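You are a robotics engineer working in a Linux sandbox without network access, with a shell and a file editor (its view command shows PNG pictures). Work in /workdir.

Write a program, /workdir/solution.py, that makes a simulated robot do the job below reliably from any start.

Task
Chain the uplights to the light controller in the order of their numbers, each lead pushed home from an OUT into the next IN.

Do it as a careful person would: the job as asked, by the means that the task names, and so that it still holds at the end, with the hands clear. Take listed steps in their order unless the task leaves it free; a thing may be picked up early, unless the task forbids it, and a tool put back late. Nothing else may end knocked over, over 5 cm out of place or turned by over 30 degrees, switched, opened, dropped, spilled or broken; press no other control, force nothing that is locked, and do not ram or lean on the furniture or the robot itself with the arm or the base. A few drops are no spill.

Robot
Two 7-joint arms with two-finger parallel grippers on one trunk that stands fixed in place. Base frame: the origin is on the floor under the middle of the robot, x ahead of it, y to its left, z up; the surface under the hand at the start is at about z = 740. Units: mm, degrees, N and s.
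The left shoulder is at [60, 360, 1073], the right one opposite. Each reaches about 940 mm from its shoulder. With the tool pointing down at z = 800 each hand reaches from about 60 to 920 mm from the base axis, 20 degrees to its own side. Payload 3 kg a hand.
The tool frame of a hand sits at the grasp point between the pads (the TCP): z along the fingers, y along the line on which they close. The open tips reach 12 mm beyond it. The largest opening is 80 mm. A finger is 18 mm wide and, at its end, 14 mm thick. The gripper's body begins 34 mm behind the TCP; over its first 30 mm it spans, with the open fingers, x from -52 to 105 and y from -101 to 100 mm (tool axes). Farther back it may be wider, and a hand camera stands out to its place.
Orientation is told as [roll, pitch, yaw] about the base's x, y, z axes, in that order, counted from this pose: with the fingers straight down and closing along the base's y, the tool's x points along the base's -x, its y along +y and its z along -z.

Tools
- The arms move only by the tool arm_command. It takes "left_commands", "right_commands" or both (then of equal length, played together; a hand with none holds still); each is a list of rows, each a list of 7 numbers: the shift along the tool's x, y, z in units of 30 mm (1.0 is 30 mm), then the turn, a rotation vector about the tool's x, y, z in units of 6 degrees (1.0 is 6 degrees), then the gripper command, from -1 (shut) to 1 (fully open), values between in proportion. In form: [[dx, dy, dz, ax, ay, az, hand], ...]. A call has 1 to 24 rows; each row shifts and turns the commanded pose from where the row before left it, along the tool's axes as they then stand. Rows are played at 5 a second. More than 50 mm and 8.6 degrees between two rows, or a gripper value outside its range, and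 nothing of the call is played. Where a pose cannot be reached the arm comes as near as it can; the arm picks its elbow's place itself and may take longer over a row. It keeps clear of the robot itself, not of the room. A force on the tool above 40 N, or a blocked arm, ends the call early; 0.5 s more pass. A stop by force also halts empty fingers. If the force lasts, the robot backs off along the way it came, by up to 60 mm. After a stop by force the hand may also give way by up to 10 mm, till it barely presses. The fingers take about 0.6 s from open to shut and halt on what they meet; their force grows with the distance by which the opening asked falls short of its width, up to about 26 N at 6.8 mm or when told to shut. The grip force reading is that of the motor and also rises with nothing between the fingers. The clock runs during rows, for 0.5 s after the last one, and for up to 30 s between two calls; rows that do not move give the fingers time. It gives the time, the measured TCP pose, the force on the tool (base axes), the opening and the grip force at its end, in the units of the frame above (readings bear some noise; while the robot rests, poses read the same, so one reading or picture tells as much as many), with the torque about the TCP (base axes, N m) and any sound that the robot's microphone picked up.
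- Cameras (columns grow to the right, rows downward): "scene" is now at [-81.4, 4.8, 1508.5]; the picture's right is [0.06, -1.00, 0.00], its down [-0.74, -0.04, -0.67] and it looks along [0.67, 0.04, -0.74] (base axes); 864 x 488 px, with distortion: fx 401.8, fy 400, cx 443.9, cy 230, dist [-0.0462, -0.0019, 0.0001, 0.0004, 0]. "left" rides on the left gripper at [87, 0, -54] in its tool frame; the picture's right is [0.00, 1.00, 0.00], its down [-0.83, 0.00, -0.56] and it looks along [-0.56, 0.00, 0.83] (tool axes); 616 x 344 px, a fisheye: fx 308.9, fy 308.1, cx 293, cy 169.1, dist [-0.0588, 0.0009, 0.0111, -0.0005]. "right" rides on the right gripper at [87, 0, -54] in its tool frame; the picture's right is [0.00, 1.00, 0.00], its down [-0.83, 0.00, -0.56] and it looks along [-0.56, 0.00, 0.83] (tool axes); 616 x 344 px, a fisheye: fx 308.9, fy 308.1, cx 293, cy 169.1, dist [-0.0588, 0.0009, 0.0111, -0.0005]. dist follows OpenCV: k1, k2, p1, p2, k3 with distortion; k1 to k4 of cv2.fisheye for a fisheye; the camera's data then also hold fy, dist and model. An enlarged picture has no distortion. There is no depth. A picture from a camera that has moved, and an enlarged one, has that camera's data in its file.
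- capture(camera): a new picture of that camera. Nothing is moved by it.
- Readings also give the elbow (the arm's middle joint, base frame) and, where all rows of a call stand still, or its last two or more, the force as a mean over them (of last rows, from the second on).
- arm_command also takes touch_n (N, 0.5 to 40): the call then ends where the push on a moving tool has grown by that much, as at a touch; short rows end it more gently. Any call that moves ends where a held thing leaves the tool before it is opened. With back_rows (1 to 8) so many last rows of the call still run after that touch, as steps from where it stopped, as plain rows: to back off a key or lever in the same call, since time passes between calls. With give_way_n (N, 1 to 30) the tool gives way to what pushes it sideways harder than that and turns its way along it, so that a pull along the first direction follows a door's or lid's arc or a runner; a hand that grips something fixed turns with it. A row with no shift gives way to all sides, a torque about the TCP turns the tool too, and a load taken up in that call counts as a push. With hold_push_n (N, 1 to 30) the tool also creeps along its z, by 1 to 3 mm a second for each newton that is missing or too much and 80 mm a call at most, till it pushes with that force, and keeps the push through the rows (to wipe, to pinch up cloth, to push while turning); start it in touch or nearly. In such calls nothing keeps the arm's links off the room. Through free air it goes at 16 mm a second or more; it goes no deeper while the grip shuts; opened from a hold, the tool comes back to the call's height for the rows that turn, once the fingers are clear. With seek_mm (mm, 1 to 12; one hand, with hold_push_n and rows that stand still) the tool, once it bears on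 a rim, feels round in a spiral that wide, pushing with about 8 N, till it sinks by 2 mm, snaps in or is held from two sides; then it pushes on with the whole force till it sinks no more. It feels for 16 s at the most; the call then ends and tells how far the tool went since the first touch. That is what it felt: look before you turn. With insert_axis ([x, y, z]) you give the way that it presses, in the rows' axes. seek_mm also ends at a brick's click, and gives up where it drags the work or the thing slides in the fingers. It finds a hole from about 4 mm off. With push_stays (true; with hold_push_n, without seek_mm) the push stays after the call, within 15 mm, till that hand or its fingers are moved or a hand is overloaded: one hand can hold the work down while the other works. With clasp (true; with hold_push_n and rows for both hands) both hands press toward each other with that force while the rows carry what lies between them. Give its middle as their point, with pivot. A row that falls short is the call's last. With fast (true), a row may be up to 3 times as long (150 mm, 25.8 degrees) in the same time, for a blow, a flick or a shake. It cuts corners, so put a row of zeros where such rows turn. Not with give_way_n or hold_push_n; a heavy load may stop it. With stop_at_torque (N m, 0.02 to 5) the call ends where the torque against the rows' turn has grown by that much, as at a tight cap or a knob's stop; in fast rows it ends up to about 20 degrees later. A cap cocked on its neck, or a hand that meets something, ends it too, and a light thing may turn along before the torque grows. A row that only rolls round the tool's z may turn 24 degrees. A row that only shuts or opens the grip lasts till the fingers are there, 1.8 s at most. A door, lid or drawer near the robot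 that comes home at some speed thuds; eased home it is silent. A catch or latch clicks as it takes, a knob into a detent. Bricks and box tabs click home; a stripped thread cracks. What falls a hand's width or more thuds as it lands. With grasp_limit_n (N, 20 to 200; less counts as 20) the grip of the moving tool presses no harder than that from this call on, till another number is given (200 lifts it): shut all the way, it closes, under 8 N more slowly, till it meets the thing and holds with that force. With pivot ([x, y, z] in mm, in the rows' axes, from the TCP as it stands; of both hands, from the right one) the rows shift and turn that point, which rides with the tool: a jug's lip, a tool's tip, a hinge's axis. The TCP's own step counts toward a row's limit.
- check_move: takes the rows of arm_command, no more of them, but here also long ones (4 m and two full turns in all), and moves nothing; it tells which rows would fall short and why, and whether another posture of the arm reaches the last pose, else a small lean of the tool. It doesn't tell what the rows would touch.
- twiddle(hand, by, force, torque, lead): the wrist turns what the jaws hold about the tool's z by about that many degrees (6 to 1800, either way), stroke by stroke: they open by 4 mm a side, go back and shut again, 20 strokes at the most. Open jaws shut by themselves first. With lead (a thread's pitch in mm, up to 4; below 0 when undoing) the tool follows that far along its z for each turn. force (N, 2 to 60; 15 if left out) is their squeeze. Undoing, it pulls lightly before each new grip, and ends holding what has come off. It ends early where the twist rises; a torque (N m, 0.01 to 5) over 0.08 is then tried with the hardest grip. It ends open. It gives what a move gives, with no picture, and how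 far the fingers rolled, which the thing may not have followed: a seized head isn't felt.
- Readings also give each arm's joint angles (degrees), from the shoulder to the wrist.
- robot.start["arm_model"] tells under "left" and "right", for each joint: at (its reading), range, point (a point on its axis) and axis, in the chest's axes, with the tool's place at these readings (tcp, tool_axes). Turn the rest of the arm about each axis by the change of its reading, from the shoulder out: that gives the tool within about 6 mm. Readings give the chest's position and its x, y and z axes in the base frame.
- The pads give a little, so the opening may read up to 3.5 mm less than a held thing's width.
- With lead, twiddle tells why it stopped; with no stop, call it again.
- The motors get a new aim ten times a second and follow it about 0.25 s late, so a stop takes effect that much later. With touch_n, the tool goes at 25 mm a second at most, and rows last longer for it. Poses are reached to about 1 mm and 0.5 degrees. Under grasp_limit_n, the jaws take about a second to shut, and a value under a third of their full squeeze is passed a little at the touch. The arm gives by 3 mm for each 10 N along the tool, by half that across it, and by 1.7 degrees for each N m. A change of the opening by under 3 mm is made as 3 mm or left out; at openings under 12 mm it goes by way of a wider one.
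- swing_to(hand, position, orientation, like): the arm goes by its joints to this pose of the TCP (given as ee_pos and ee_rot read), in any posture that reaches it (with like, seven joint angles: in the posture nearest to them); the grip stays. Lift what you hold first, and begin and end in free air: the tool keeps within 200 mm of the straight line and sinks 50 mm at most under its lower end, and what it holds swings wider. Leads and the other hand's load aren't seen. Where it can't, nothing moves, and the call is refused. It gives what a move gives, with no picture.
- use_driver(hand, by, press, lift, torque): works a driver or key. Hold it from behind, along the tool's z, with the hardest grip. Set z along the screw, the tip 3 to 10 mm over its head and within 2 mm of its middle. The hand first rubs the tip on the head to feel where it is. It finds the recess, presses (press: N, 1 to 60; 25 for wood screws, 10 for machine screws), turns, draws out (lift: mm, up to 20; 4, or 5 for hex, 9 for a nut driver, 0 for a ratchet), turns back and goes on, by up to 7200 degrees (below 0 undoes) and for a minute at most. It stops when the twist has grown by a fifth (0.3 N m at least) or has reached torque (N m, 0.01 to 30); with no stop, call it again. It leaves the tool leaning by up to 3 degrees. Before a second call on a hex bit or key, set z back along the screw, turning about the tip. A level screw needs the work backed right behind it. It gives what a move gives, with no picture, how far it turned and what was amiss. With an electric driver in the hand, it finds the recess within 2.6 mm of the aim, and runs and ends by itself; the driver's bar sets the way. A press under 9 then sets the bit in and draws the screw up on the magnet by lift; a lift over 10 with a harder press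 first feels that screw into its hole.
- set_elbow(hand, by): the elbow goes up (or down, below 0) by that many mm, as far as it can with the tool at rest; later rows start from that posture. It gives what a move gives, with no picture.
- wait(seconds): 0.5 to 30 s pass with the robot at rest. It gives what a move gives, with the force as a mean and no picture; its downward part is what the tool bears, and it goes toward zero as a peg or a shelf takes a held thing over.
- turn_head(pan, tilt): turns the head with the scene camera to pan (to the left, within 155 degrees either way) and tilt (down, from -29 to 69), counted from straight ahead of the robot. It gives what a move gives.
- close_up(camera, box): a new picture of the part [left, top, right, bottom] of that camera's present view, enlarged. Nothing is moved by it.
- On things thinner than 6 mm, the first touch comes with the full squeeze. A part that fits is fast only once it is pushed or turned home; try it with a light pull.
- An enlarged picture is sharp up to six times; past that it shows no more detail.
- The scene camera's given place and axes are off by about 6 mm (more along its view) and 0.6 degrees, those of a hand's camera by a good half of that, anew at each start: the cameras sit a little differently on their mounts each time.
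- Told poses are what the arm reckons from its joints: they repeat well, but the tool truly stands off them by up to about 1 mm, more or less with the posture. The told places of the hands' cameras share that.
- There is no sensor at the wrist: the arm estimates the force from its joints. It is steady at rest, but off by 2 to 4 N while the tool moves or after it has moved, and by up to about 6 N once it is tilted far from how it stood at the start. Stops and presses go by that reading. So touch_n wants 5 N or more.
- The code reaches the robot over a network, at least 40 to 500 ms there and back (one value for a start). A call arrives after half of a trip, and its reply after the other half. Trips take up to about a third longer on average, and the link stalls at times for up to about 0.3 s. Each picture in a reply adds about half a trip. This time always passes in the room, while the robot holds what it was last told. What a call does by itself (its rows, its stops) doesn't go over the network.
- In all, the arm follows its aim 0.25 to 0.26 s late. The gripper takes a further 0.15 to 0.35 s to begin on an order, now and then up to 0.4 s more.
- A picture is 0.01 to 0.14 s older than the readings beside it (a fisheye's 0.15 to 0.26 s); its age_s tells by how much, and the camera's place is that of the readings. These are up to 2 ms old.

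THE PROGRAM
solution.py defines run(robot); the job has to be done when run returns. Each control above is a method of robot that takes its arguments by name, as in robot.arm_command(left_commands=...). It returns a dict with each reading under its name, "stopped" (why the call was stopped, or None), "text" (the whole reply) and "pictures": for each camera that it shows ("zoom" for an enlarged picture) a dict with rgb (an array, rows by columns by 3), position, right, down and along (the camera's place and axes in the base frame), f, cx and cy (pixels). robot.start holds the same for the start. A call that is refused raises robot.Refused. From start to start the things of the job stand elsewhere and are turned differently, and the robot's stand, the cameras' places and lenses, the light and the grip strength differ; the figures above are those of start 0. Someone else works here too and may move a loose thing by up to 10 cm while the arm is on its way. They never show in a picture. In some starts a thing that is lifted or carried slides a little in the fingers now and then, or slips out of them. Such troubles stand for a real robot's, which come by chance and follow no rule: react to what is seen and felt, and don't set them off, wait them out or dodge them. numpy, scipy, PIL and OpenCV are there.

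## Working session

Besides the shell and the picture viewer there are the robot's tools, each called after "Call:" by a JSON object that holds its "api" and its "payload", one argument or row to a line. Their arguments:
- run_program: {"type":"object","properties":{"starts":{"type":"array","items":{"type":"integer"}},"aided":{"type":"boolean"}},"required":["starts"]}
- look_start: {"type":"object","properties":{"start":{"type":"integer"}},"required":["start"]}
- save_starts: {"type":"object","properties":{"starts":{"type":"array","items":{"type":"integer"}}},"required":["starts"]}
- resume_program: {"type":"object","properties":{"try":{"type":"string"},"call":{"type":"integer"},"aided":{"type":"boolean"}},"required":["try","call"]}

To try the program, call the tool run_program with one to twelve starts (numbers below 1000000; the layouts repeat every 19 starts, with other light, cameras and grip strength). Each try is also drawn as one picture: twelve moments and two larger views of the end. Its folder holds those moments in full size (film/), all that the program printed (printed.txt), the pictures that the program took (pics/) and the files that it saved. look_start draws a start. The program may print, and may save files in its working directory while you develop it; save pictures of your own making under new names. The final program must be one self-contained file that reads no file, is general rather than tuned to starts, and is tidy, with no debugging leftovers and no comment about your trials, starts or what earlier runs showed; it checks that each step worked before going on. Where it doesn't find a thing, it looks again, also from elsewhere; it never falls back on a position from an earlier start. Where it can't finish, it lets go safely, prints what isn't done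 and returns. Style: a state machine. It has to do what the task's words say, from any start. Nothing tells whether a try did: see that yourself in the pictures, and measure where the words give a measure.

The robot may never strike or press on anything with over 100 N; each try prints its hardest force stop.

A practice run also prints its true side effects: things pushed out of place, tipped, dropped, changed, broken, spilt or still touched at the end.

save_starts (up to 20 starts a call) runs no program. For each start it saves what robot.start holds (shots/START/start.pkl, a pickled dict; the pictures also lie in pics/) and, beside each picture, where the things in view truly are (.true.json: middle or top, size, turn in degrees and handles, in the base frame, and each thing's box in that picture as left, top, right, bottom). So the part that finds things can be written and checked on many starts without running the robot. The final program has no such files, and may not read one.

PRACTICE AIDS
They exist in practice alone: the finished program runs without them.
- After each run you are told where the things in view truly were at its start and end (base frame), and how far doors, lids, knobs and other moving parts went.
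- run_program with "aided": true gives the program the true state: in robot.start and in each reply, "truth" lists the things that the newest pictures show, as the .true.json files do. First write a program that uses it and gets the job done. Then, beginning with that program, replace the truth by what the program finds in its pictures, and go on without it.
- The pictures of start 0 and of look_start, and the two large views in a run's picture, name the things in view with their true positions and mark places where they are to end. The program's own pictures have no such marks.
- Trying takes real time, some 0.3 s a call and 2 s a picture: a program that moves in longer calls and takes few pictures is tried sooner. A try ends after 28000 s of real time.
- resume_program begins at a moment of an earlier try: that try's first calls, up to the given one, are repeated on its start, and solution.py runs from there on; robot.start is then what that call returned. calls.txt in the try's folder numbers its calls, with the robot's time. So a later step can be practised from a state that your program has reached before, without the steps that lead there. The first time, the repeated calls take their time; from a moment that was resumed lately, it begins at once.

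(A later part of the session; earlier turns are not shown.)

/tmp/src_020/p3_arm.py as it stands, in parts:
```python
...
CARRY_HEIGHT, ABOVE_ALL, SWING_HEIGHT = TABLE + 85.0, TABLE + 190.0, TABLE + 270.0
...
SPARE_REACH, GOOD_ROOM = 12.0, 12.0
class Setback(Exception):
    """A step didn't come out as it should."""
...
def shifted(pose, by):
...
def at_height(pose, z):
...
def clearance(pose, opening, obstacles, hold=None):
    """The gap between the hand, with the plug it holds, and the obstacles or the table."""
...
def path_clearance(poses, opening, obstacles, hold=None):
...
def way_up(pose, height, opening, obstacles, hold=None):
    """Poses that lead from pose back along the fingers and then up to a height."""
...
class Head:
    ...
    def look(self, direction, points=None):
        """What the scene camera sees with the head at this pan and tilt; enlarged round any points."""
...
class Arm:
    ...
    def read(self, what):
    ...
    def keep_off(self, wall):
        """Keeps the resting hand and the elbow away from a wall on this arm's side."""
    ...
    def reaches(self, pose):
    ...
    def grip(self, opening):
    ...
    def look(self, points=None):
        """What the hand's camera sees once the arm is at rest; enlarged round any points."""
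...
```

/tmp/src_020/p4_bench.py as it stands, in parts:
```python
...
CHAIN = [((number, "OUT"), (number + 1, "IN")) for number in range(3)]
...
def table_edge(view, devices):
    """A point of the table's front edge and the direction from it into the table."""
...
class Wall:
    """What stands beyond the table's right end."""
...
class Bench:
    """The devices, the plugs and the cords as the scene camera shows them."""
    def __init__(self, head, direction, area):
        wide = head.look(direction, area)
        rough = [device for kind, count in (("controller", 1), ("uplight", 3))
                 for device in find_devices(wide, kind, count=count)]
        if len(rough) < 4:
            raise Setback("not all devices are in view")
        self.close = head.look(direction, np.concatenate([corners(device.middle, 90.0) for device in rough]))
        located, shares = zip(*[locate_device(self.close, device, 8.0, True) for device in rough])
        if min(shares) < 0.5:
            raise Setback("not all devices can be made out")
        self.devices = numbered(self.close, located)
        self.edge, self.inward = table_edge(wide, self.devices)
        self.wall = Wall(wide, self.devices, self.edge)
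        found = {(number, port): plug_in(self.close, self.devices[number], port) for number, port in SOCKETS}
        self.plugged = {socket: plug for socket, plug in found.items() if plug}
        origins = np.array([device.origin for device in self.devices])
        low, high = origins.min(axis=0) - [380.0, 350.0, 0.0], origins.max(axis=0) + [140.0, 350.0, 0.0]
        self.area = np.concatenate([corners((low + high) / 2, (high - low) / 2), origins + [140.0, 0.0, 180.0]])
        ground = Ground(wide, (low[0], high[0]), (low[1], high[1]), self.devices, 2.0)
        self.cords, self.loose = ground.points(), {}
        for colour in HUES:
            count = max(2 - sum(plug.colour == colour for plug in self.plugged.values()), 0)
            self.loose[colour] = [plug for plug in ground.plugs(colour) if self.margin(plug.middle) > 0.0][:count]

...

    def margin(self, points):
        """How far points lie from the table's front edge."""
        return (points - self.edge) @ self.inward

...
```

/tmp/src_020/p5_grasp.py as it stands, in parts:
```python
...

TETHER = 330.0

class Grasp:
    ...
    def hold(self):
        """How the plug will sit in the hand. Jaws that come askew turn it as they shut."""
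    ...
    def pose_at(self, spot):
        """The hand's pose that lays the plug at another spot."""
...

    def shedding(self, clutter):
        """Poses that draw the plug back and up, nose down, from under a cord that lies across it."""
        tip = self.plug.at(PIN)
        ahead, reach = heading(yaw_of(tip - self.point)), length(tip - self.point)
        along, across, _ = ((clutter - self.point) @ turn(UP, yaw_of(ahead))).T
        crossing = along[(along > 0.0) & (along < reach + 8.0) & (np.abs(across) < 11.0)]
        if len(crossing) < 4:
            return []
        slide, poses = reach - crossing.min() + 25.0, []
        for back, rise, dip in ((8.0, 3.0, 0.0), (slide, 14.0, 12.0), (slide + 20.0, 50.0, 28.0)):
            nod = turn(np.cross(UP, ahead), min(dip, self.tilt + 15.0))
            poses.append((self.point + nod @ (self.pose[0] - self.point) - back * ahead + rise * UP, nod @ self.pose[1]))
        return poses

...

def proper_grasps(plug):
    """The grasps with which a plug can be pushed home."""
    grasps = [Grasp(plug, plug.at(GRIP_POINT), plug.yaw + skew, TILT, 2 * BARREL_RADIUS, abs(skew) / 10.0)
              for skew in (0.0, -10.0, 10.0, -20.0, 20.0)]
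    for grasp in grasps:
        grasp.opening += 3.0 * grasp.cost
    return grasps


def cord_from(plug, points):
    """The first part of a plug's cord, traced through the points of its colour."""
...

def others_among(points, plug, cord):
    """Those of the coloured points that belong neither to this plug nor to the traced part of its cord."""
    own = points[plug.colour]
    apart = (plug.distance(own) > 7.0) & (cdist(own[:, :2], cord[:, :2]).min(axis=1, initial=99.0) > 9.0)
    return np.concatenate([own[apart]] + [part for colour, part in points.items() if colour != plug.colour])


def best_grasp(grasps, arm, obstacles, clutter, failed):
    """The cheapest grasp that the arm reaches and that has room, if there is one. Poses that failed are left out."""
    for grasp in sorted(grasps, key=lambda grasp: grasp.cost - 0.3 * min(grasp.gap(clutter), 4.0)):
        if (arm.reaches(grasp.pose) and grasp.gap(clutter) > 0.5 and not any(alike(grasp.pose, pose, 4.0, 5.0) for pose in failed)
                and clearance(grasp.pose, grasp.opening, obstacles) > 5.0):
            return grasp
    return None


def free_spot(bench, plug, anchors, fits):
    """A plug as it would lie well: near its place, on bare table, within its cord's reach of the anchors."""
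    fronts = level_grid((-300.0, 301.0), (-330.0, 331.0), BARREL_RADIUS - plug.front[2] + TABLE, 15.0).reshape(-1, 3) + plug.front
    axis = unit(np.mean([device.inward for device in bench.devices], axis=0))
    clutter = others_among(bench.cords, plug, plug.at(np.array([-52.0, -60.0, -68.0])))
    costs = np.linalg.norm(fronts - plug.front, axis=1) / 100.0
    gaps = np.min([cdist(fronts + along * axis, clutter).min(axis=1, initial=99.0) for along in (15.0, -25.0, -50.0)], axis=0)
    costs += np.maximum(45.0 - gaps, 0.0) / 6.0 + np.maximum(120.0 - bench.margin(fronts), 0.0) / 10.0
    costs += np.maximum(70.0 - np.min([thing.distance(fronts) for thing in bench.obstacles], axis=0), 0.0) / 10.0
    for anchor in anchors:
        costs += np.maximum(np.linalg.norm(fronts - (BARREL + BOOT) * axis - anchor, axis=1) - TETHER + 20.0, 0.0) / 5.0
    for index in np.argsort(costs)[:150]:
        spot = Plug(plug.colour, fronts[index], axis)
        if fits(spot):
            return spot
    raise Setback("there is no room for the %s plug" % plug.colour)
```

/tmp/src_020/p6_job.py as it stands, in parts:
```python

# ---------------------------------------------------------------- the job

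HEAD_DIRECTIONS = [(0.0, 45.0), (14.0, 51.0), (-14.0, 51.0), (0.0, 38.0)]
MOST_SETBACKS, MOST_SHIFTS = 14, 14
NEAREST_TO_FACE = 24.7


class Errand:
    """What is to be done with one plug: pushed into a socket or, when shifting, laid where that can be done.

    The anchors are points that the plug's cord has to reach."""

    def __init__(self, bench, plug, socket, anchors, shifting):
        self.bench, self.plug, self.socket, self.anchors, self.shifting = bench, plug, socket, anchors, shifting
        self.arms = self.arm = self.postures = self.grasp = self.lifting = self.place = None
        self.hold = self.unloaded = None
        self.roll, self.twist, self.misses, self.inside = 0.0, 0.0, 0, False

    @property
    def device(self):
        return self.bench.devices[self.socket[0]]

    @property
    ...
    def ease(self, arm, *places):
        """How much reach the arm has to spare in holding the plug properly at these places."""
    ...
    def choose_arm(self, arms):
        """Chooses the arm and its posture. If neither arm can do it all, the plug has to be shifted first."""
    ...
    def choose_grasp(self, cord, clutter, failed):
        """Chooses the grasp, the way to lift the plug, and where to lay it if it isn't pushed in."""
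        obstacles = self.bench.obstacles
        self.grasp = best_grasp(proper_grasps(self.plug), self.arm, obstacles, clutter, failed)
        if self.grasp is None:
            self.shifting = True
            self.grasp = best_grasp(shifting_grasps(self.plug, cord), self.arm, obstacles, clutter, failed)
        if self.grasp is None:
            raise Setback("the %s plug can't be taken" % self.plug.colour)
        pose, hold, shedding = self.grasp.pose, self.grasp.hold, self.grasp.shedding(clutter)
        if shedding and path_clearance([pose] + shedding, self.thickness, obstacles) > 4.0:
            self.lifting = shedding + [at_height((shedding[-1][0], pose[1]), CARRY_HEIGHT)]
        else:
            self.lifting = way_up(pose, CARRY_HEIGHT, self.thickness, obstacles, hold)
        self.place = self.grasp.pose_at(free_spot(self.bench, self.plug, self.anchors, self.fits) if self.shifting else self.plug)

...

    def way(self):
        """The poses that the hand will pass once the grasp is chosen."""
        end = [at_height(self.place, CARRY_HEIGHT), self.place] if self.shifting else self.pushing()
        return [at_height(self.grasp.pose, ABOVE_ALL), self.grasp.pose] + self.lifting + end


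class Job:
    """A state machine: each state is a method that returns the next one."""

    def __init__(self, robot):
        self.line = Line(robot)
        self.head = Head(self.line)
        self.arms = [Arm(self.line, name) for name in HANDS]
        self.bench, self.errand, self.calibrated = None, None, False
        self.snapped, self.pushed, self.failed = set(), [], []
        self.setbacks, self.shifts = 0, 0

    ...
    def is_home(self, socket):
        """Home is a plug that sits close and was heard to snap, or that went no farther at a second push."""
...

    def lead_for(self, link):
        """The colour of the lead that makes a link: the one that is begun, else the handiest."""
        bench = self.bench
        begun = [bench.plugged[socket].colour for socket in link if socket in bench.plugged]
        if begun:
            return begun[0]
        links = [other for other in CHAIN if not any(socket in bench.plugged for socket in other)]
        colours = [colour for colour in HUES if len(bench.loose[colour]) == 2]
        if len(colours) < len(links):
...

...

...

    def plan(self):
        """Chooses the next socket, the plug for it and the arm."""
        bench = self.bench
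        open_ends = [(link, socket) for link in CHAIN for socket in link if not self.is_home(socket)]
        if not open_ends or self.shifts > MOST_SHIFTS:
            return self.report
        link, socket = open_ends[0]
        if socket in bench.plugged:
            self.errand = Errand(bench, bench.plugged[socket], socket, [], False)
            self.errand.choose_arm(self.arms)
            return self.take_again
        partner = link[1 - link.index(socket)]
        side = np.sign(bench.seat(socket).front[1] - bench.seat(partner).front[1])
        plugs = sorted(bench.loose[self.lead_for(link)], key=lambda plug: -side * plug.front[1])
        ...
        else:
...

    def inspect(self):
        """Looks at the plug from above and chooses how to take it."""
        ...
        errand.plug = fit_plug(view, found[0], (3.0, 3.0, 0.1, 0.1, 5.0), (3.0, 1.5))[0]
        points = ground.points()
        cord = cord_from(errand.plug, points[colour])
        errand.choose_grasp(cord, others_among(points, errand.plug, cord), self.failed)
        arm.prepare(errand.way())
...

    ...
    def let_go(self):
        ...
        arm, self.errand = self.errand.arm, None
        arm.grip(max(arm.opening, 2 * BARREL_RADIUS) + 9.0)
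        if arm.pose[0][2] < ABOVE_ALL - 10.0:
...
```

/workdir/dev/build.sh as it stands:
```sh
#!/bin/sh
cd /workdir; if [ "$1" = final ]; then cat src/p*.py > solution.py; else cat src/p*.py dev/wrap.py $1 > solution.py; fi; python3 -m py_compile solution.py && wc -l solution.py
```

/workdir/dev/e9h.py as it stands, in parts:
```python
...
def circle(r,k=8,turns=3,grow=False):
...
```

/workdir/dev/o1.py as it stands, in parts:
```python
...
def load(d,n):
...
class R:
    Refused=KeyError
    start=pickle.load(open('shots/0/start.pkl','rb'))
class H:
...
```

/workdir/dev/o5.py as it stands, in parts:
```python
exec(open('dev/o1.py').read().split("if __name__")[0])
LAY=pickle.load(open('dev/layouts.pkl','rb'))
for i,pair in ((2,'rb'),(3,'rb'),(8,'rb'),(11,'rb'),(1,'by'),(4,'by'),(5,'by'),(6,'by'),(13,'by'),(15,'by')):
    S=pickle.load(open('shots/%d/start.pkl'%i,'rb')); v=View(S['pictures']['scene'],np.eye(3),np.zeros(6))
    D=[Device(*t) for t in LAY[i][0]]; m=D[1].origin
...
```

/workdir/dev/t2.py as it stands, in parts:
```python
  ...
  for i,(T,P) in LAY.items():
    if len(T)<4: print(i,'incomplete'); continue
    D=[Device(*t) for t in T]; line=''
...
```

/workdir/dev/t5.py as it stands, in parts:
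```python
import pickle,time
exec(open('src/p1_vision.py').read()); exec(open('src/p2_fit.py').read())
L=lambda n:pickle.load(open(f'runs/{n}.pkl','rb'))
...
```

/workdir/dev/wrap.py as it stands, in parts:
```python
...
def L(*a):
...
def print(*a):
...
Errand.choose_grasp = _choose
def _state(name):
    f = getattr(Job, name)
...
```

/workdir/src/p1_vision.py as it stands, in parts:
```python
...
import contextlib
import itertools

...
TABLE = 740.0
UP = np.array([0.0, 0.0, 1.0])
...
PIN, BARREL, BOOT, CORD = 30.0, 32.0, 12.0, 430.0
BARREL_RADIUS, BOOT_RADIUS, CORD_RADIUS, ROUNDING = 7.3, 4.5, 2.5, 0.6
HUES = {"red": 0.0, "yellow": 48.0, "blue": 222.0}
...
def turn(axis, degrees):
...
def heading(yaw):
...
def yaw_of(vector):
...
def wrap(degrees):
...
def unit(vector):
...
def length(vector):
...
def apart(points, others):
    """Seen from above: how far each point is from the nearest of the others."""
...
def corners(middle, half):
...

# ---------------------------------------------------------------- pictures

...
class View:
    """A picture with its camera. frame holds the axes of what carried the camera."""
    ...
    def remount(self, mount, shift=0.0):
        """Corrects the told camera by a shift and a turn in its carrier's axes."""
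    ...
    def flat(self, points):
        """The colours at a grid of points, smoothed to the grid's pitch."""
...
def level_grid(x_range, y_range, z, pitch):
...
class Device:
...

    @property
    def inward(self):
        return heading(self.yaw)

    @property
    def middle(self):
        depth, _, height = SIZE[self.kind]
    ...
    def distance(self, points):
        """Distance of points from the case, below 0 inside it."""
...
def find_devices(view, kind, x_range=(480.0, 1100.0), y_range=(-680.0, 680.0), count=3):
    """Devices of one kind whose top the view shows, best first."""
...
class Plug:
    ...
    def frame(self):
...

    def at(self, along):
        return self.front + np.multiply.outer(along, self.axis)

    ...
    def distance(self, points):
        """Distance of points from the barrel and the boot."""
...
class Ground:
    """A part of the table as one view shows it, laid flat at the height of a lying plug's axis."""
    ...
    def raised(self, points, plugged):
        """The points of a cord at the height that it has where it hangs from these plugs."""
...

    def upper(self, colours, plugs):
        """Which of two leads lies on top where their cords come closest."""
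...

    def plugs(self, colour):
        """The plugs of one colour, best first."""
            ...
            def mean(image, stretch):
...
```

View /workdir/v/a.png

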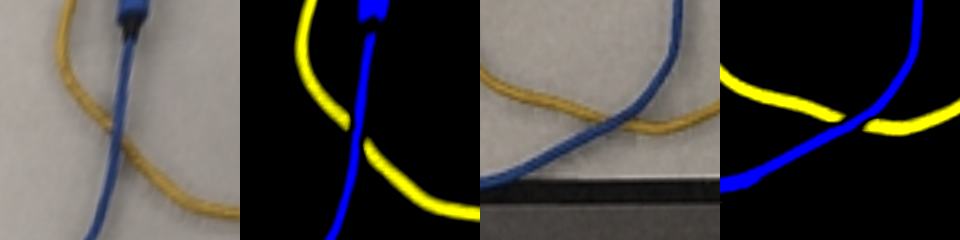

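```bash
cd /workdir; python3 - <<'E'
def sub(path, old, new, count=1):
    s=open(path).read(); assert s.count(old)>=1, (path, old[:60]); open(path,'w').write(s.replace(old,new,count))
def between(path, a, b, new):
    s=open(path).read(); i=s.index(a); j=s.index(b,i) if b else len(s); open(path,'w').write(s[:i]+new+s[j:])
p='src/p1_vision.py'
between(p,'    def upper(self','    def plugs(self, colour)','''    def pieces(self, colour):
        """Into how many parts a colour falls."""
        areas = cv2.connectedComponentsWithStats(np.uint8(self.colours[colour] > 0.35))[2][1:, cv2.CC_STAT_AREA]
        return int((areas * self.pitch ** 2 > 20.0).sum())

''')
sub(p,'''    def at(self, along):
        return self.front''','''    @property
    def footprint(self):
        return self.at(np.array([15.0, -25.0, -50.0]))

    def at(self, along):
        return self.front''')

p='src/p4_bench.py'
sub(p,'''        wide = head.look(direction, area)
''','''        self.look = functools.partial(head.look, direction)
        wide = self.look(area)
''')
sub(p,'self.close = head.look(direction, np.conc','self.close = self.look(np.conc')
sub('src/p1_vision.py','import itertools','import functools\nimport itertools')
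between(p,'        ground = Ground(wide','    @property\n    def obstacles','''        self.ground = Ground(wide, (low[0], high[0]), (low[1], high[1]), self.devices, 2.0)
        self.cords, self.loose = self.ground.points(), {}
        for colour in HUES:
            on_table = [plug for plug in self.ground.plugs(colour) if self.margin(plug.middle) > 0.0]
            self.loose[colour] = on_table[:max(2 - len(self.anchored(colour)), 0)]

''')
sub(p,'''    def margin(self, points):''','''    def anchored(self, colour):
        return [plug for plug in self.plugged.values() if plug.colour == colour]

    def margin(self, points):''')
open(p,'a').write('''
    def behind(self, points):
        """The ground between these points and the devices."""
        return (points[:, None] + np.outer(np.arange(0.0, 280.0, 20.0), self.inward)).reshape(-1, 3)

    def lies_under(self, colour, other):
        """Whether a lead's cord passes under that of another, which then parts it in the picture."""
        plugs = [plug.middle for plug in self.loose[colour] + self.loose[other]]
        lower, upper = (cord[apart(cord, plugs) > 24.0] for cord in (self.cords[colour], self.cords[other]))
        gaps = apart(lower, upper)
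        if gaps.min(initial=99.0) > 10.0:
            return False
        crossing = lower[gaps.argmin()]
        ground = Ground(self.look(corners(crossing, 50.0)), *[(at - 28.0, at + 28.0) for at in crossing[:2]], [], 0.8)
        return ground.pieces(colour) > ground.pieces(other)
''')

p='src/p5_grasp.py'
sub(p,'TETHER = 330.0','SLACK_TETHER, TETHER = 310.0, 370.0')
between(p,'    def shedding(self','def proper_grasps','''    def shedding(self, clutter, longest):
        """Poses that draw the plug back and up, nose down, from under a cord that lies across it."""
        tip = self.plug.at(PIN)
        ahead, reach = heading(yaw_of(tip - self.point)), length(tip - self.point)
        along, across, _ = ((clutter - self.point) @ turn(UP, yaw_of(ahead))).T
        crossing = along[(along > 0.0) & (along < reach + 8.0) & (np.abs(across) < 11.0)]
        if len(crossing) < 4:
            return []
        slide, poses = min(reach - crossing.min() + 25.0, max(longest - 20.0, 10.0)), []
        for back, rise, dip in ((8.0, 3.0, 0.0), (slide, 14.0, 12.0), (slide + 20.0, 50.0, 28.0)):
            nod = turn(np.cross(UP, ahead), min(dip, self.tilt + 15.0))
            poses.append((self.point + nod @ (self.pose[0] - self.point) - back * ahead + rise * UP, nod @ self.pose[1]))
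        return poses

    def gap(self, points):
        """The distance from the way on which the fingers come down to the nearest of these points."""
        along, across, up = ((points - self.point) @ turn(UP, self.yaw)).T
        behind = 0.16 * self.tilt
        along = along + behind + np.maximum(up, 0.0) * np.tan(np.radians(self.tilt))
        beyond = np.maximum(np.abs(along) - 10.0 - behind, 0.0), np.maximum(np.abs(across) - self.opening / 2 - 14.0, 0.0)
        return float(np.hypot(*beyond).min(initial=99.0))


''')
between(p,'def others_among','def best_grasp','''def clutter_round(plug, cord, ground, bench):
    """The coloured points on a ground that belong neither to this plug nor to the traced part of its cord."""
    points = ground.points()
    own = points[plug.colour]
    points[plug.colour] = own[(plug.distance(own) > 7.0) & (apart(own, cord) > 9.0)]
    return np.concatenate([ground.raised(part, bench.anchored(colour)) for colour, part in points.items()])


''')
between(p,'def free_spot',None,'''def free_spot(bench, plug, anchors, zone, misfit):
    """A plug as it would lie best: near its place, on bare table, off a zone, within its cord's reach of the anchors.

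    The first anchor is the lead's other plug. misfit tells what else speaks against a spot."""
    fronts = level_grid((-300.0, 301.0), (-330.0, 331.0), TABLE + BARREL_RADIUS, 15.0).reshape(-1, 3) + plug.front * [1.0, 1.0, 0.0]
    axis = unit(np.mean([device.inward for device in bench.devices], axis=0))
    cords = {colour: bench.ground.raised(points[::3], bench.anchored(colour)) for colour, points in bench.cords.items()}
    cords[plug.colour] = cords[plug.colour][apart(cords[plug.colour], anchors[0]) < 110.0]
    costs = np.linalg.norm(fronts - plug.front, axis=1) / 100.0 + np.maximum(120.0 - bench.margin(fronts), 0.0) / 10.0
    for points, room in ((np.concatenate(list(cords.values())), 50.0), (zone, 60.0)):
        gaps = np.min([apart(fronts + offset, points) for offset in Plug(None, np.zeros(3), axis).footprint], axis=0)
        costs += np.maximum(room - gaps, 0.0) ** 2 / 200.0
    costs += np.maximum(70.0 - np.min([thing.distance(fronts) for thing in bench.obstacles], axis=0), 0.0) / 10.0
    for anchor in anchors:
        costs += np.maximum(apart(fronts - (BARREL + BOOT) * axis, anchor) - SLACK_TETHER, 0.0) ** 2 / 400.0
    least, best = 60.0, None
    for index in np.argsort(costs):
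        if costs[index] >= least:
            break
        spot = Plug(plug.colour, fronts[index], axis)
        cost = costs[index] + misfit(spot)
        if cost < least:
            least, best = cost, spot
    if best is None:
        raise Setback("there is no room for the %s plug" % plug.colour)
    return best
''')

s=open('src/p6_job.py').read()
i=s.index('class Errand'); j=s.index('class Job')
errand=s[i:j]; job=s[j:]
open('src/p6_plan.py','w').write('''

# ---------------------------------------------------------------- what to do next

NEAREST_TO_FACE = 24.7
IN_THE_WAY, MOST_CLEARINGS = 30.0, 2


'''+errand+'''def cord_between(start, end):
    """The curve in which the cord between two plugs hangs."""
    share = np.linspace(0.0, 1.0, 40)[:, None]
    for reach in np.arange(20.0, 400.0, 5.0):
        knots = start.tail, 3 * (start.tail - reach * start.axis), 3 * (end.tail - reach * end.axis), end.tail
        curve = sum(share ** i * (1.0 - share) ** (3 - i) * knot for i, knot in enumerate(knots))
        if np.linalg.norm(np.diff(curve, axis=0), axis=1).sum() > CORD:
            break
    return curve


def lead_colours(bench):
    """For each link the colour of its lead: the one that is begun, else the handiest."""
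    for colour in HUES:
        if len(bench.loose[colour] + bench.anchored(colour)) < 2:
            raise Setback("a %s plug isn't in view" % colour)

    def cost(colour, link):
        begun = {bench.plugged[socket].colour for socket in link if socket in bench.plugged}
        offset = sum(plug.front[1] for plug in bench.loose[colour] + bench.anchored(colour)) - sum(bench.seat(socket).front[1] for socket in link)
        return offset ** 2 + 1e9 * len(begun - {colour})

    return min(itertools.permutations(HUES), key=lambda order: sum(map(cost, order, CHAIN)))


class Plan:
    """Chooses the next errand. The links are closed in the order of the chain.

    A plug must not get under the cord of an earlier link, or the leads would tangle. So a plug that
    lies where such a cord will hang is put away first: into its own socket, or aside."""

    def __init__(self, bench, clearings):
        self.bench, self.clearings, self.colours = bench, clearings, lead_colours(bench)
        self.now = next(index for index in range(len(CHAIN)) if self.loose(index))
        self.zones = [self.loops_before(index) for index in range(len(CHAIN))]

    def loose(self, index):
        return self.bench.loose[self.colours[index]]

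    def loops_before(self, index):
        curves = [cord_between(*map(self.bench.seat, link)) for link in CHAIN[:index]]
        return self.bench.behind(np.reshape(curves, (-1, 3)))

    def in_the_way(self, index):
        """That loose plug of a link's lead which is nearest to the link's zone, if it is too near."""
        gaps = [apart(plug.footprint, self.zones[index]).min() for plug in self.loose(index)]
        if min(gaps, default=IN_THE_WAY) < IN_THE_WAY and self.clearings[index] < MOST_CLEARINGS:
            return self.loose(index)[int(np.argmin(gaps))]
        return None

    def pairs(self, index):
        """The loose plugs of a link's lead, each with the open socket on its side."""
        sockets = [socket for socket in CHAIN[index] if socket not in self.bench.plugged]
        return list(zip(sorted(self.loose(index), key=lambda plug: plug.front[1]),
                        sorted(sockets, key=lambda socket: self.bench.seat(socket).front[1])))

    def partner(self, plug):
        return next(other for other in self.bench.loose[plug.colour] + self.bench.anchored(plug.colour) if other is not plug)

    def aside(self, index, plug):
        self.clearings[index] += 1
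        socket = next(socket for other, socket in self.pairs(index) if other is plug)
        return Errand(self.bench, plug, socket, [self.partner(plug).tail], self.zones[index], True)

    def into(self, index, plug, socket):
        """The errand that puts a plug into a socket, or first brings the lead's other plug near enough."""
        partner, seat = self.partner(plug), self.bench.seat(socket)
        if len(self.loose(index)) == 2 and length(partner.tail - seat.tail) > TETHER:
            other = next(other for other in CHAIN[index] if other != socket)
            return Errand(self.bench, partner, other, [plug.tail, seat.tail], self.zones[index], True)
        return Errand(self.bench, plug, socket, [partner.tail], self.zones[index], False)

    def early(self, index):
        """Of a link's plugs and sockets, the pair whose socket is the nearer to those of the first link."""
        middle = np.mean([self.bench.seat(socket).front for socket in CHAIN[0]], axis=0)
        return min(self.pairs(index), key=lambda pair: length(self.bench.seat(pair[1]).front - middle))

    def first(self, index):
        """The plug and the socket to go on with: the other plug is to stay in its cord's reach, and clear of that cord."""
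        def cost(pair):
            plug, socket = pair
            partner, seat = self.partner(plug), self.bench.seat(socket)
            other = self.bench.seat(next(other for other in CHAIN[index] if other != socket))
            beside = np.sign(other.front[1] - seat.front[1]) * ((partner.middle - seat.front) @ seat.frame[:, 1])
            return (max(length(partner.tail - seat.tail) - TETHER, 0.0) / 2.0 + max(60.0 - beside, 0.0) / 30.0
                    + 2.0 * (pair not in pairs) + 0.1 * (socket[1] == "IN"))

        pairs = self.pairs(index)
        return min(((plug, socket) for plug, _ in pairs for _, socket in pairs), key=cost)

    def errand(self):
        bench, now = self.bench, self.now
        under = now < 2 and bench.lies_under(self.colours[2], self.colours[1])
        if now < 2 and not under:
            self.zones[2] = np.concatenate([self.zones[2], bench.behind(bench.cords[self.colours[1]][::12])])
        for index in (1, 2) if under else (2, 1):
            plug = self.in_the_way(index) if index > now else None
            if plug is None:
                continue
            if len(self.loose(index)) < 2 or (index == 2 and not under):
                return self.aside(index, plug)
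            plug, socket = self.early(index)
            self.zones[now] = np.concatenate([self.zones[now], cord_between(bench.seat(socket), self.partner(plug))])
            covered = self.in_the_way(now) if now == 0 else None
            return self.aside(now, covered) if covered else self.into(index, plug, socket)
        return self.into(now, *self.first(now))
''')
open('src/p7_job.py','w').write('''

# ---------------------------------------------------------------- the job

HEAD_DIRECTIONS = [(0.0, 45.0), (14.0, 51.0), (-14.0, 51.0), (0.0, 38.0)]
MOST_SETBACKS, MOST_SHIFTS = 14, 16


'''+job)
import os; os.remove('src/p6_job.py')
p='src/p6_plan.py'
sub(p,'''    The anchors are points that the plug's cord has to reach."""

    def __init__(self, bench, plug, socket, anchors, shifting):
        self.bench, self.plug, self.socket, self.anchors, self.shifting = bench, plug, socket, anchors, shifting
''','''    The anchors are points that the plug's cord has to reach; the zone is ground on which it mustn't be laid."""

    def __init__(self, bench, plug, socket, anchors=(), zone=(), shifting=False):
        self.bench, self.plug, self.socket = bench, plug, socket
        self.anchors, self.zone, self.shifting = anchors, zone, shifting
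''')
between(p,'        pose, hold, shedding = self.grasp.pose','    def way(self)','''        pose, hold = self.grasp.pose, self.grasp.hold
        shedding = self.grasp.shedding(clutter, self.slack_behind())
        if shedding and path_clearance([pose] + shedding, self.thickness, obstacles) > 4.0:
            self.lifting = shedding + [at_height((shedding[-1][0], pose[1]), CARRY_HEIGHT)]
        else:
            self.lifting = way_up(pose, CARRY_HEIGHT, self.thickness, obstacles, hold)
        spot = free_spot(self.bench, self.plug, self.anchors, self.zone, self.misfit) if self.shifting else self.plug
        self.place = self.grasp.pose_at(spot)

    def slack_behind(self):
        """How far the grasped point can be drawn back before the cord comes taut."""
        slides = np.arange(0.0, 200.0, 10.0)
        taken = max(length(self.grasp.point - self.plug.front) - BARREL - BOOT, 0.0)
        taut = apart(self.grasp.point - np.outer(slides, self.plug.axis), self.anchors[0]) > TETHER - taken
        return float(slides[taut].min(initial=200.0))

    def misfit(self, spot):
        """What speaks against laying the plug at a spot, and against taking it from there to its socket."""
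        pose = self.grasp.pose_at(spot)
        if not self.arm.reaches(pose):
            return np.inf
        laying, taking = (clearance(shifted(near, 10.0 * UP), 30.0, self.bench.obstacles) for near in (pose, proper_grasps(spot)[0].pose))
        stranded = max(self.ease(arm, spot, self.seat) for arm in self.arms) < 2 * SPARE_REACH
        return np.inf if laying < 12.0 else 12.0 * stranded + max(22.0 - min(laying, taking), 0.0) / 2.0

''')
p='src/p7_job.py'
between(p,'    def lead_for(self','    def inspect(self)','''    def plan(self):
        """Chooses the next errand and the arm for it."""
        bench = self.bench
        open_sockets = [socket for link in CHAIN for socket in link if not self.is_home(socket)]
        if not open_sockets or self.shifts > MOST_SHIFTS:
            return self.report
        short = [socket for socket in open_sockets if socket in bench.plugged]
        errand = Errand(bench, bench.plugged[short[0]], short[0]) if short else Plan(bench, self.clearings).errand()
        errand.choose_arm(self.arms)
        self.errand = errand
        return self.take_again if short else self.inspect

''')
sub(p,'''        points = ground.points()
        cord = cord_from(errand.plug, points[colour])
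        errand.choose_grasp(cord, others_among(points, errand.plug, cord), self.failed)''','''        cord = cord_from(errand.plug, ground.points()[colour])
        errand.choose_grasp(cord, clutter_round(errand.plug, cord, ground, bench), self.failed)''')
sub(p,'self.setbacks, self.shifts = 0, 0','self.setbacks, self.shifts, self.clearings = 0, 0, [0] * len(CHAIN)')
sub(p,'arm.grip(max(arm.opening, 2 * BARREL_RADIUS) + 9.0)','arm.grip(max(arm.asked, 2 * BARREL_RADIUS + 9.0, arm.opening + 9.0 * (arm.asked == 0.0)))')
E
cat > dev/o7.py <<'E'
# offline: play the plan on the saved layouts with ideal moves
import pickle,glob,time,sys
for f in sorted(glob.glob('src/p*.py')): exec(open(f).read())
LAY=pickle.load(open('dev/layouts.pkl','rb'))
class R:
    Refused=KeyError
    start=pickle.load(open('shots/0/start.pkl','rb'))
ims=[]
for i in map(int,sys.argv[1:]):
    S=pickle.load(open('shots/%d/start.pkl'%i,'rb')); v=View(S['pictures']['scene'],np.eye(3),np.zeros(6))
    j=Job(R); b=Bench.__new__(Bench); T=LAY[i][0]
    if len(T)<4: print(i,'incomplete'); continue
    b.devices=[Device(*T[k]) for k in (0,2,1,3)]
    for n,d in enumerate(b.devices): d.number=n
    # lay the picture on the true devices
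    f=find_devices(v,'uplight'); 
    if f:
        g=min(f,key=lambda d:length(d.origin-b.devices[2].origin)); sh=b.devices[2].origin-g.origin
        if length(sh)<50: v.remount(np.zeros(6),sh)
    b.edge,b.inward=table_edge(v,b.devices); b.wall=Wall(v,b.devices,b.edge); b.plugged={}
    O=np.array([d.origin for d in b.devices]); lo,hi=O.min(0)-[380,350,0],O.max(0)+[140,350,0]
    b.ground=Ground(v,(lo[0],hi[0]),(lo[1],hi[1]),b.devices,2.0); b.cords=b.ground.points()
    b.loose={c:[Plug(c,p[1],heading(p[2])) for p in LAY[i][1] if p[0]==c] for c in HUES}
    for c in HUES:
        fp=[p for p in b.ground.plugs(c) if b.margin(p.middle)>0][:2]
        if len(fp)==2: b.loose[c]=fp
    b.lies_under=lambda a,c,i=i: i in (4,6) and not moved
    j.arms[1].keep_off(b.wall); j.bench=b; moved=False
    m=b.devices[1].origin; p=1.9; x0,y0=m[0]-370,m[1]-480
    g=level_grid((x0,x0+480),(y0,y0+1000),744.,p)[::-1,::-1]
    a=np.uint8(np.clip(v.flat(g)/v.tint*1.15,0,255))[:,:,::-1].copy()
    px=lambda q:(int(a.shape[1]-1-(q[1]-y0)/p),int(a.shape[0]-1-(q[0]-x0)/p))
    out=[]; t=time.time()
    try:
      for step in range(14):
        if len(b.plugged)==6: break
        names={id(q):c[0].upper()+str(k+1) for c in HUES for k,q in enumerate(sorted(b.loose[c]+b.anchored(c),key=lambda q:-q.front[1]))}
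        e=Plan(b,j.clearings).errand(); was=e.shifting; e.choose_arm(j.arms); c=e.plug.colour; nm=names[id(e.plug)]
        cord=cord_from(e.plug,b.cords[c])
        try: e.choose_grasp(cord,np.zeros((0,3)),[])
        except Setback as x: out.append('%s !%s'%(nm,x)); break
        k=[q is e.plug for q in b.loose[c]].index(True); b.loose[c].pop(k)
        if e.shifting:
            new=e.grasp.hold.plug(e.place); new=Plug(c,new.front,heading(new.yaw)); b.loose[c].append(new)
            out.append('%s%s(%s %d,%d)'%(nm,'~' if was else '^',e.arm.name[0],*(new.front-e.plug.front)[:2]))
            col={'red':(0,0,255),'blue':(255,0,0),'yellow':(0,200,255)}[c]
            cv2.arrowedLine(a,px(e.plug.middle),px(new.middle),(0,160,0),1); cv2.line(a,px(new.at(30)),px(new.tail),col,4)
        else:
            new=Plug(c,e.seat.front,e.seat.axis); b.plugged[e.socket]=new; out.append('%s>%d%s(%s)'%(nm,e.socket[0],e.socket[1][0],e.arm.name[0]))
        P=b.loose[c]+b.anchored(c); cu=cord_between(*P); cu=np.concatenate([np.linspace(cu[q],cu[q+1],8) for q in range(39)]+[q.at(np.linspace(-32,0,40)) for q in b.loose[c]])
        b.cords[c]=cu*[1,1,0]+742.5*UP
        b.ground.raised=lambda pts,pl:pts
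    except Setback as x: out.append('!'+str(x))
    for link,col in zip(CHAIN,((0,0,255),(255,0,0))):
        for q in cord_between(*map(b.seat,link)): cv2.circle(a,px(q),1,col,-1)
    cv2.putText(a,str(i),(4,16),0,.6,(0,255,0),2); ims.append(a)
    print(i,' '.join(out),'%.0fs'%(time.time()-t),flush=True); pickle.dump(a,open('/tmp/o7_%d.pkl'%i,'wb'))
E
nproc; (for k in "0 1 2 3 4" "5 6 7 8 9" "10 11 12 13 14" "15 16 17 18"; do OMP_NUM_THREADS=1 python3 dev/o7.py $k & done; wait) 2>&1 | sort -n
```

```text
2
0 B1>2I(l) B2~(r -30,-45) R1>0O(l) R2>1I(l) B2>1O(r) Y2>3I(r) Y1>2O(r) 16s
1 Y1~(r 45,-224) B1>2I(l) R1>0O(l) R2>1I(l) B2>1O(r) Y1>2O(r) Y2>3I(r) 17s
2 R2~(l 45,-60) B1>2I(l) B2~(r -15,-30) R1>0O(l) R2>1I(r) B2>1O(r) Y2>3I(r) Y1>2O(r) 16s
3 B1>2I(l) R1>0O(l) R2>1I(r) B2>1O(r) Y2>3I(r) Y1>2O(r) 17s
4 B1>2I(l) R1>0O(l) R2>1I(r) B2>1O(r) Y2>3I(r) Y1>2O(r) 9s
5 Y1~(r -45,-30) B1>2I(l) R1>0O(l) R2>1I(r) B2>1O(r) Y2>3I(r) Y1>2O(r) 18s
6 B1>2I(l) Y1>2O(l) R1>0O(l) R2>1I(l) B2>1O(r) Y2>3I(r) 16s
7 B1>2I(l) R1>0O(l) R2>1I(l) B2>1O(r) Y2>2O(r) Y2 !the yellow plug can't be taken 15s
8 B1>2I(l) R1>0O(l) R2>1I(l) B2>1O(r) Y2>2O(r) Y2>3I(r) 17s
9 B1>2I(l) R1>0O(l) R2>1I(l) B2>1O(r) Y2>3I(r) Y1>2O(r) 9s
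10 B1>2I(l) R1>0O(l) R2>1I(r) B2>1O(r) Y2>3I(r) Y1>2O(r) 13s
11 R2~(l 60,-45) B1>2I(l) R1>0O(l) R2>1I(l) B2>1O(r) Y2>2O(r) Y2>3I(r) 16s
12 B1>2I(l) R1>0O(l) R2>1I(r) B2>1O(r) Y2>3I(r) Y1>2O(l) 13s
13 incomplete
14 B1>2I(l) B2~(l 0,-30) R1>1I(l) R1>0O(l) B2>1O(r) Y2>3I(r) Y1>2O(l) 19s
15 Y1~(r 0,-150) B1>2I(l) R1>0O(l) R2>1I(l) B2>1O(r) Y1>2O(l) Y2>3I(r) 16s
16 B1>2I(l) B2~(r -15,-30) R1>1I(l) R1>0O(l) B2>1O(r) Y2>3I(r) Y1>2O(r) 16s
17 B1>2I(l) B2~(r -30,-45) R1>0O(l) R2>1I(r) B2>1O(r) Y2>3I(r) Y1>2O(r) 15s
18 B1>2I(l) R1>0O(l) R2>1I(l) B2>1O(r) Y2>3I(r) Y1>2O(l) 18s
```

```bash
cd /workdir; cat > dev/o7m.py <<'E'
import pickle,sys,cv2,numpy as np
ims=[pickle.load(open('/tmp/o7_%s.pkl'%i,'rb')) for i in sys.argv[1:]]
while len(ims)%3: ims.append(0*ims[0])
cv2.imwrite('v/a.png',np.vstack([np.hstack(ims[i:i+3]) for i in range(0,len(ims),3)]))
E
python3 dev/o7m.py 0 1 2 5 11 14 15 16 17
```

```text
(no output)
```

View /workdir/v/a.png

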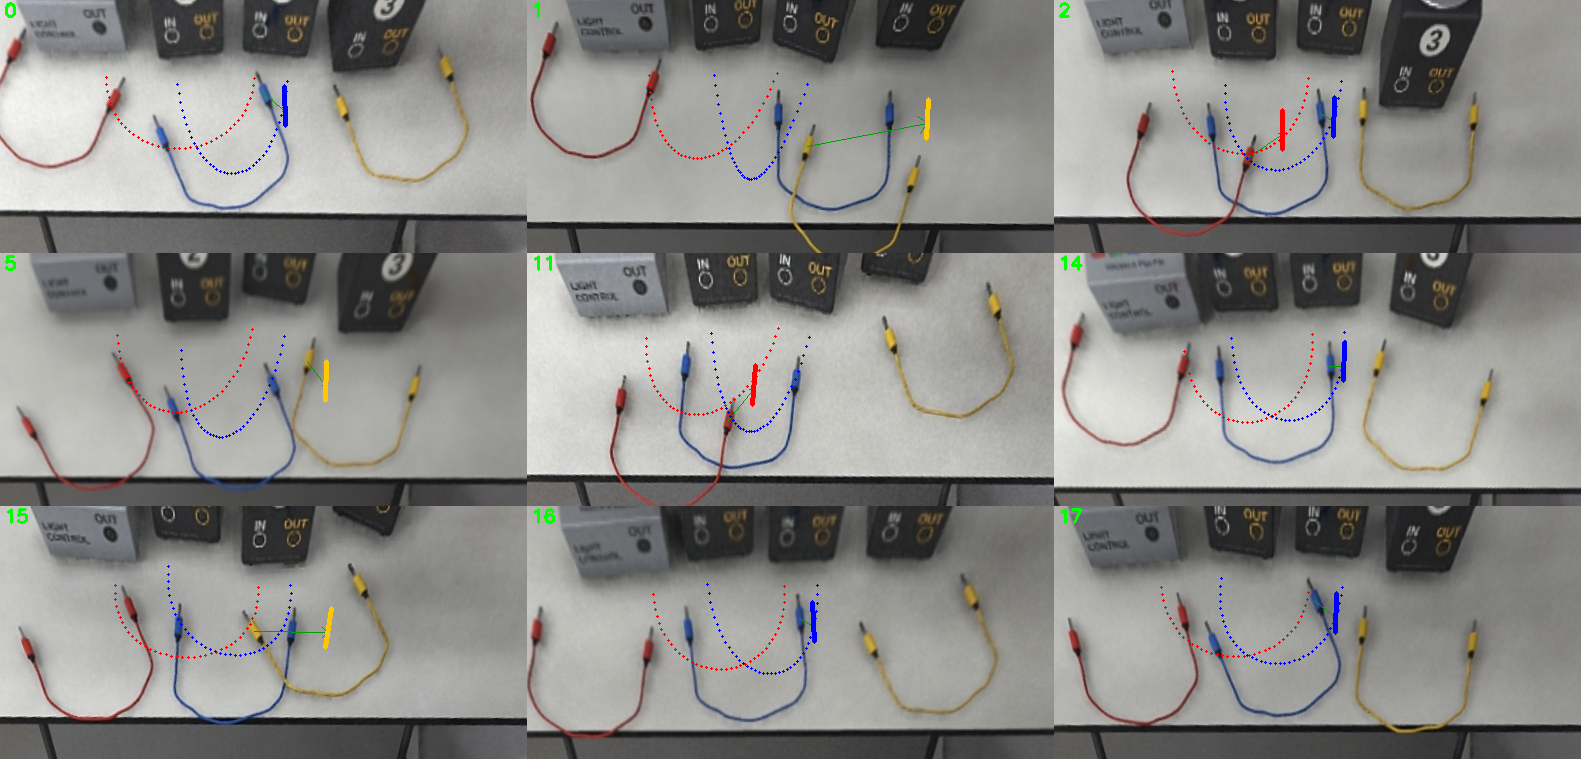

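```bash
cd /workdir; cat > dev/ed.py <<'E'
def sub(path, old, new, count=1):
    s=open('/workdir/src/'+path).read(); assert s.count(old)>=1, (path, old[:60]); open('/workdir/src/'+path,'w').write(s.replace(old,new,count))
def between(path, a, b, new):
    s=open('/workdir/src/'+path).read(); i=s.index(a); j=s.index(b,i) if b else len(s); open('/workdir/src/'+path,'w').write(s[:i]+new+s[j:])
E
python3 - <<'E'
exec(open('dev/ed.py').read())
between('p5_grasp.py','    for points, room in ((np.conc','    costs += np.maximum(70.0','''    others = [other.middle for plugs in bench.loose.values() for other in plugs if length(other.middle - plug.middle) > 20.0]
    for points, room, stretch in ((np.concatenate(list(cords.values())), 50.0, FOOTPRINT), (zone, 60.0, FOOTPRINT), (others, 50.0, (-90.0, -130.0))):
        costs += np.maximum(room - np.min([apart(fronts + along * axis, points) for along in stretch], axis=0), 0.0) ** 2 / 200.0
''')
between('p1_vision.py','    @property\n    def footprint','    def at(self','')
sub('p5_grasp.py','SLACK_TETHER, TETHER = 310.0, 370.0','SLACK_TETHER, TETHER = 310.0, 370.0\nFOOTPRINT = np.array([15.0, -25.0, -50.0])')
sub('p6_plan.py','plug.footprint','plug.at(FOOTPRINT)')
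sub('p7_job.py','        arm.grip(max(arm.asked, 2 * BARREL_RADIUS + 9.0, arm.opening + 9.0 * (arm.asked == 0.0)))','        if arm.asked == 0.0:\n            arm.grip(max(arm.opening, 2 * BARREL_RADIUS) + 9.0)')
s=open('dev/wrap.py').read()
s=s.replace("def _state(name):","""_lu = Bench.lies_under
def _under(s, a, b):
    r = _lu(s, a, b); L('   under', r) if r else 0; return r
Bench.lies_under = _under
_pe = Plan.errand
def _errand(s):
    e = _pe(s); L('   errand', e.plug.colour, e.plug.front[:2], e.plug.yaw, e.socket, 'aside' if e.shifting else '', [[int(apart(p.at(FOOTPRINT), s.zones[i]).min()) for p in s.loose(i)] for i in range(3)]); return e
Plan.errand = _errand
def _state(name):""")
open('dev/wrap.py','w').write(s)
E
python3 dev/o7.py 1 7; dev/build.sh
```

```text
1 Y1~(r 15,-254) B1>2I(l) R1>0O(l) R2>1I(l) B2>1O(r) Y2>3I(r) Y2>2O(r) 7s
7 B1>2I(l) R1>0O(l) R2>1I(l) B2>1O(r) Y2>2O(r) Y2 !the yellow plug can't be taken 6s
1796 solution.py
```

Call:
{"api": "run_program", "payload": {
  "starts": [6,2],
  "aided": true
}}

```text
start 6: the program ran to its end; ended at 1231 s after 631 calls; force stops 44, the hardest at 40 N; side effects: none; picture: runs/021_start6/film.png
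truly, at the start (base frame, mm): red lead middle [403.0, 395.0, 737.0]; red plug middle [540.0, 484.0, 747.0], turned -96.0 degrees; red plug middle [517.0, 278.0, 747.0], turned -96.0 degrees; blue lead middle [470.0, 40.0, 744.0]; blue plug middle [590.0, 141.0, 747.0], turned -89.0 degrees; blue plug middle [605.0, -57.0, 747.0], turned -89.0 degrees; yellow lead middle [499.0, -52.0, 743.0]; yellow plug middle [597.0, 80.0, 747.0], turned -77.0 degrees; yellow plug middle [648.0, -124.0, 747.0], turned -78.0 degrees; uplight middle [774.0, 40.0, 819.0], turned -83.0 degrees; uplight middle [832.0, -142.0, 819.0], turned -113.0 degrees; uplight middle [756.0, 198.0, 819.0], turned -91.0 degrees
truly, at the end (base frame, mm): red lead middle [600.0, 173.0, 775.0]; red plug middle [724.0, 320.0, 790.0], turned -83.0 degrees; red plug middle [705.0, 47.0, 790.0], turned -76.0 degrees; blue lead middle [589.0, 92.0, 767.0]; blue plug middle [687.0, 230.0, 790.0], turned -91.0 degrees; blue plug middle [720.0, -13.0, 790.0], turned -76.0 degrees; yellow lead middle [554.0, 66.0, 752.0]; yellow plug middle [686.0, 169.0, 790.0], turned -91.0 degrees; yellow plug middle [656.0, -92.0, 748.0], turned -115.0 degrees
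ive: stopped in row 18 (right hand): the force on the tool passed its limit at 40 N (the readings are from after the stop); the commanded pose is now the measured one
Setback in enter: the right arm didn't arrive: it fell short
Setback in enter: the right arm didn't arrive: stopped in row 17 (right hand): the force on the tool passed its limit at 40 N (the readings are from after the stop); the commanded pose is now the measured one
Setback in enter: the pin misses the socket
Setback in enter: the right arm didn't arrive: stopped in row 17 (right hand): the force on the tool passed its limit at 40 N (the readings are from after the stop); the commanded pose is now the measured one
Setback in enter: the pin misses the socket
Setback in enter: the pin misses the socket
Setback in enter: the right arm didn't arrive: stopped in row 16 (right hand): the force on the tool passed its limit at 40 N (the readings are from after the stop); the commanded pose is now the measured one
Setback in enter: the right arm didn't arrive: stopped in row 18 (right hand): the force on the tool passed its limit at 40 N (the readings are from after the stop); the commanded pose is now the measured one
Setback in enter: the right arm didn't arrive: stopped in row 16 (right hand): the force on the tool passed its limit at 40 N (the readings are from after the stop); the commanded pose is now the measured one
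Setback in enter: the right arm didn't arrive: stopped in row 18 (right hand): the force on the tool passed its limit at 40 N (the readings are from after the stop); the commanded pose is now the measured one
Setback in enter: the right arm didn't arrive: stopped in row 17 (right hand): the force on the tool passed its limit at 40 N (the readings are from after the stop); the commanded pose is now the measured one
Setback in enter: the right arm didn't arrive: stopped in row 18 (right hand): the force on the tool passed its limit at 40 N (the readings are from after the stop); the commanded pose is now the measured one
Setback in enter: the right arm didn't arrive: stopped in row 18 (right hand): the force on the tool passed its limit at 40 N (the readings are from after the stop); the commanded pose is now the measured one
Setback in enter: the right arm didn't arrive: stopped in row 18 (right hand): the force on the tool passed its limit at 40 N (the readings are from after the stop); the commanded pose is now the measured one
Not done: no plug is home in the IN of uplight 3.

start 2: the program ran to its end; ended at 508 s after 258 calls; force stops 0; side effects: none; picture: runs/021_start2/film.png
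truly, at the start (base frame, mm): red lead middle [490.0, 171.0, 744.0]; red plug middle [641.0, 234.0, 747.0], turned -108.0 degrees; red plug middle [579.0, 33.0, 748.0], turned -107.0 degrees; blue lead middle [525.0, -13.0, 743.0]; blue plug middle [638.0, 108.0, 747.0], turned -83.0 degrees; blue plug middle [664.0, -101.0, 747.0], turned -83.0 degrees; yellow lead middle [536.0, -282.0, 743.0]; yellow plug middle [667.0, -182.0, 747.0], turned -92.0 degrees; yellow plug middle [659.0, -392.0, 747.0], turned -92.0 degrees; uplight middle [727.0, -274.0, 819.0], turned -92.0 degrees
truly, at the end (base frame, mm): red lead middle [653.0, 49.0, 770.0]; red plug middle [776.0, 184.0, 790.0], turned -84.0 degrees; red plug middle [766.0, -85.0, 790.0], turned -95.0 degrees; blue lead middle [636.0, -31.0, 764.0]; blue plug middle [753.0, 77.0, 790.0], turned -92.0 degrees; blue plug middle [761.0, -146.0, 790.0], turned -96.0 degrees; yellow lead middle [598.0, -96.0, 765.0]; yellow plug middle [749.0, 15.0, 790.0], turned -92.0 degrees; yellow plug middle [658.0, -241.0, 790.0], turned -92.0 degrees
```

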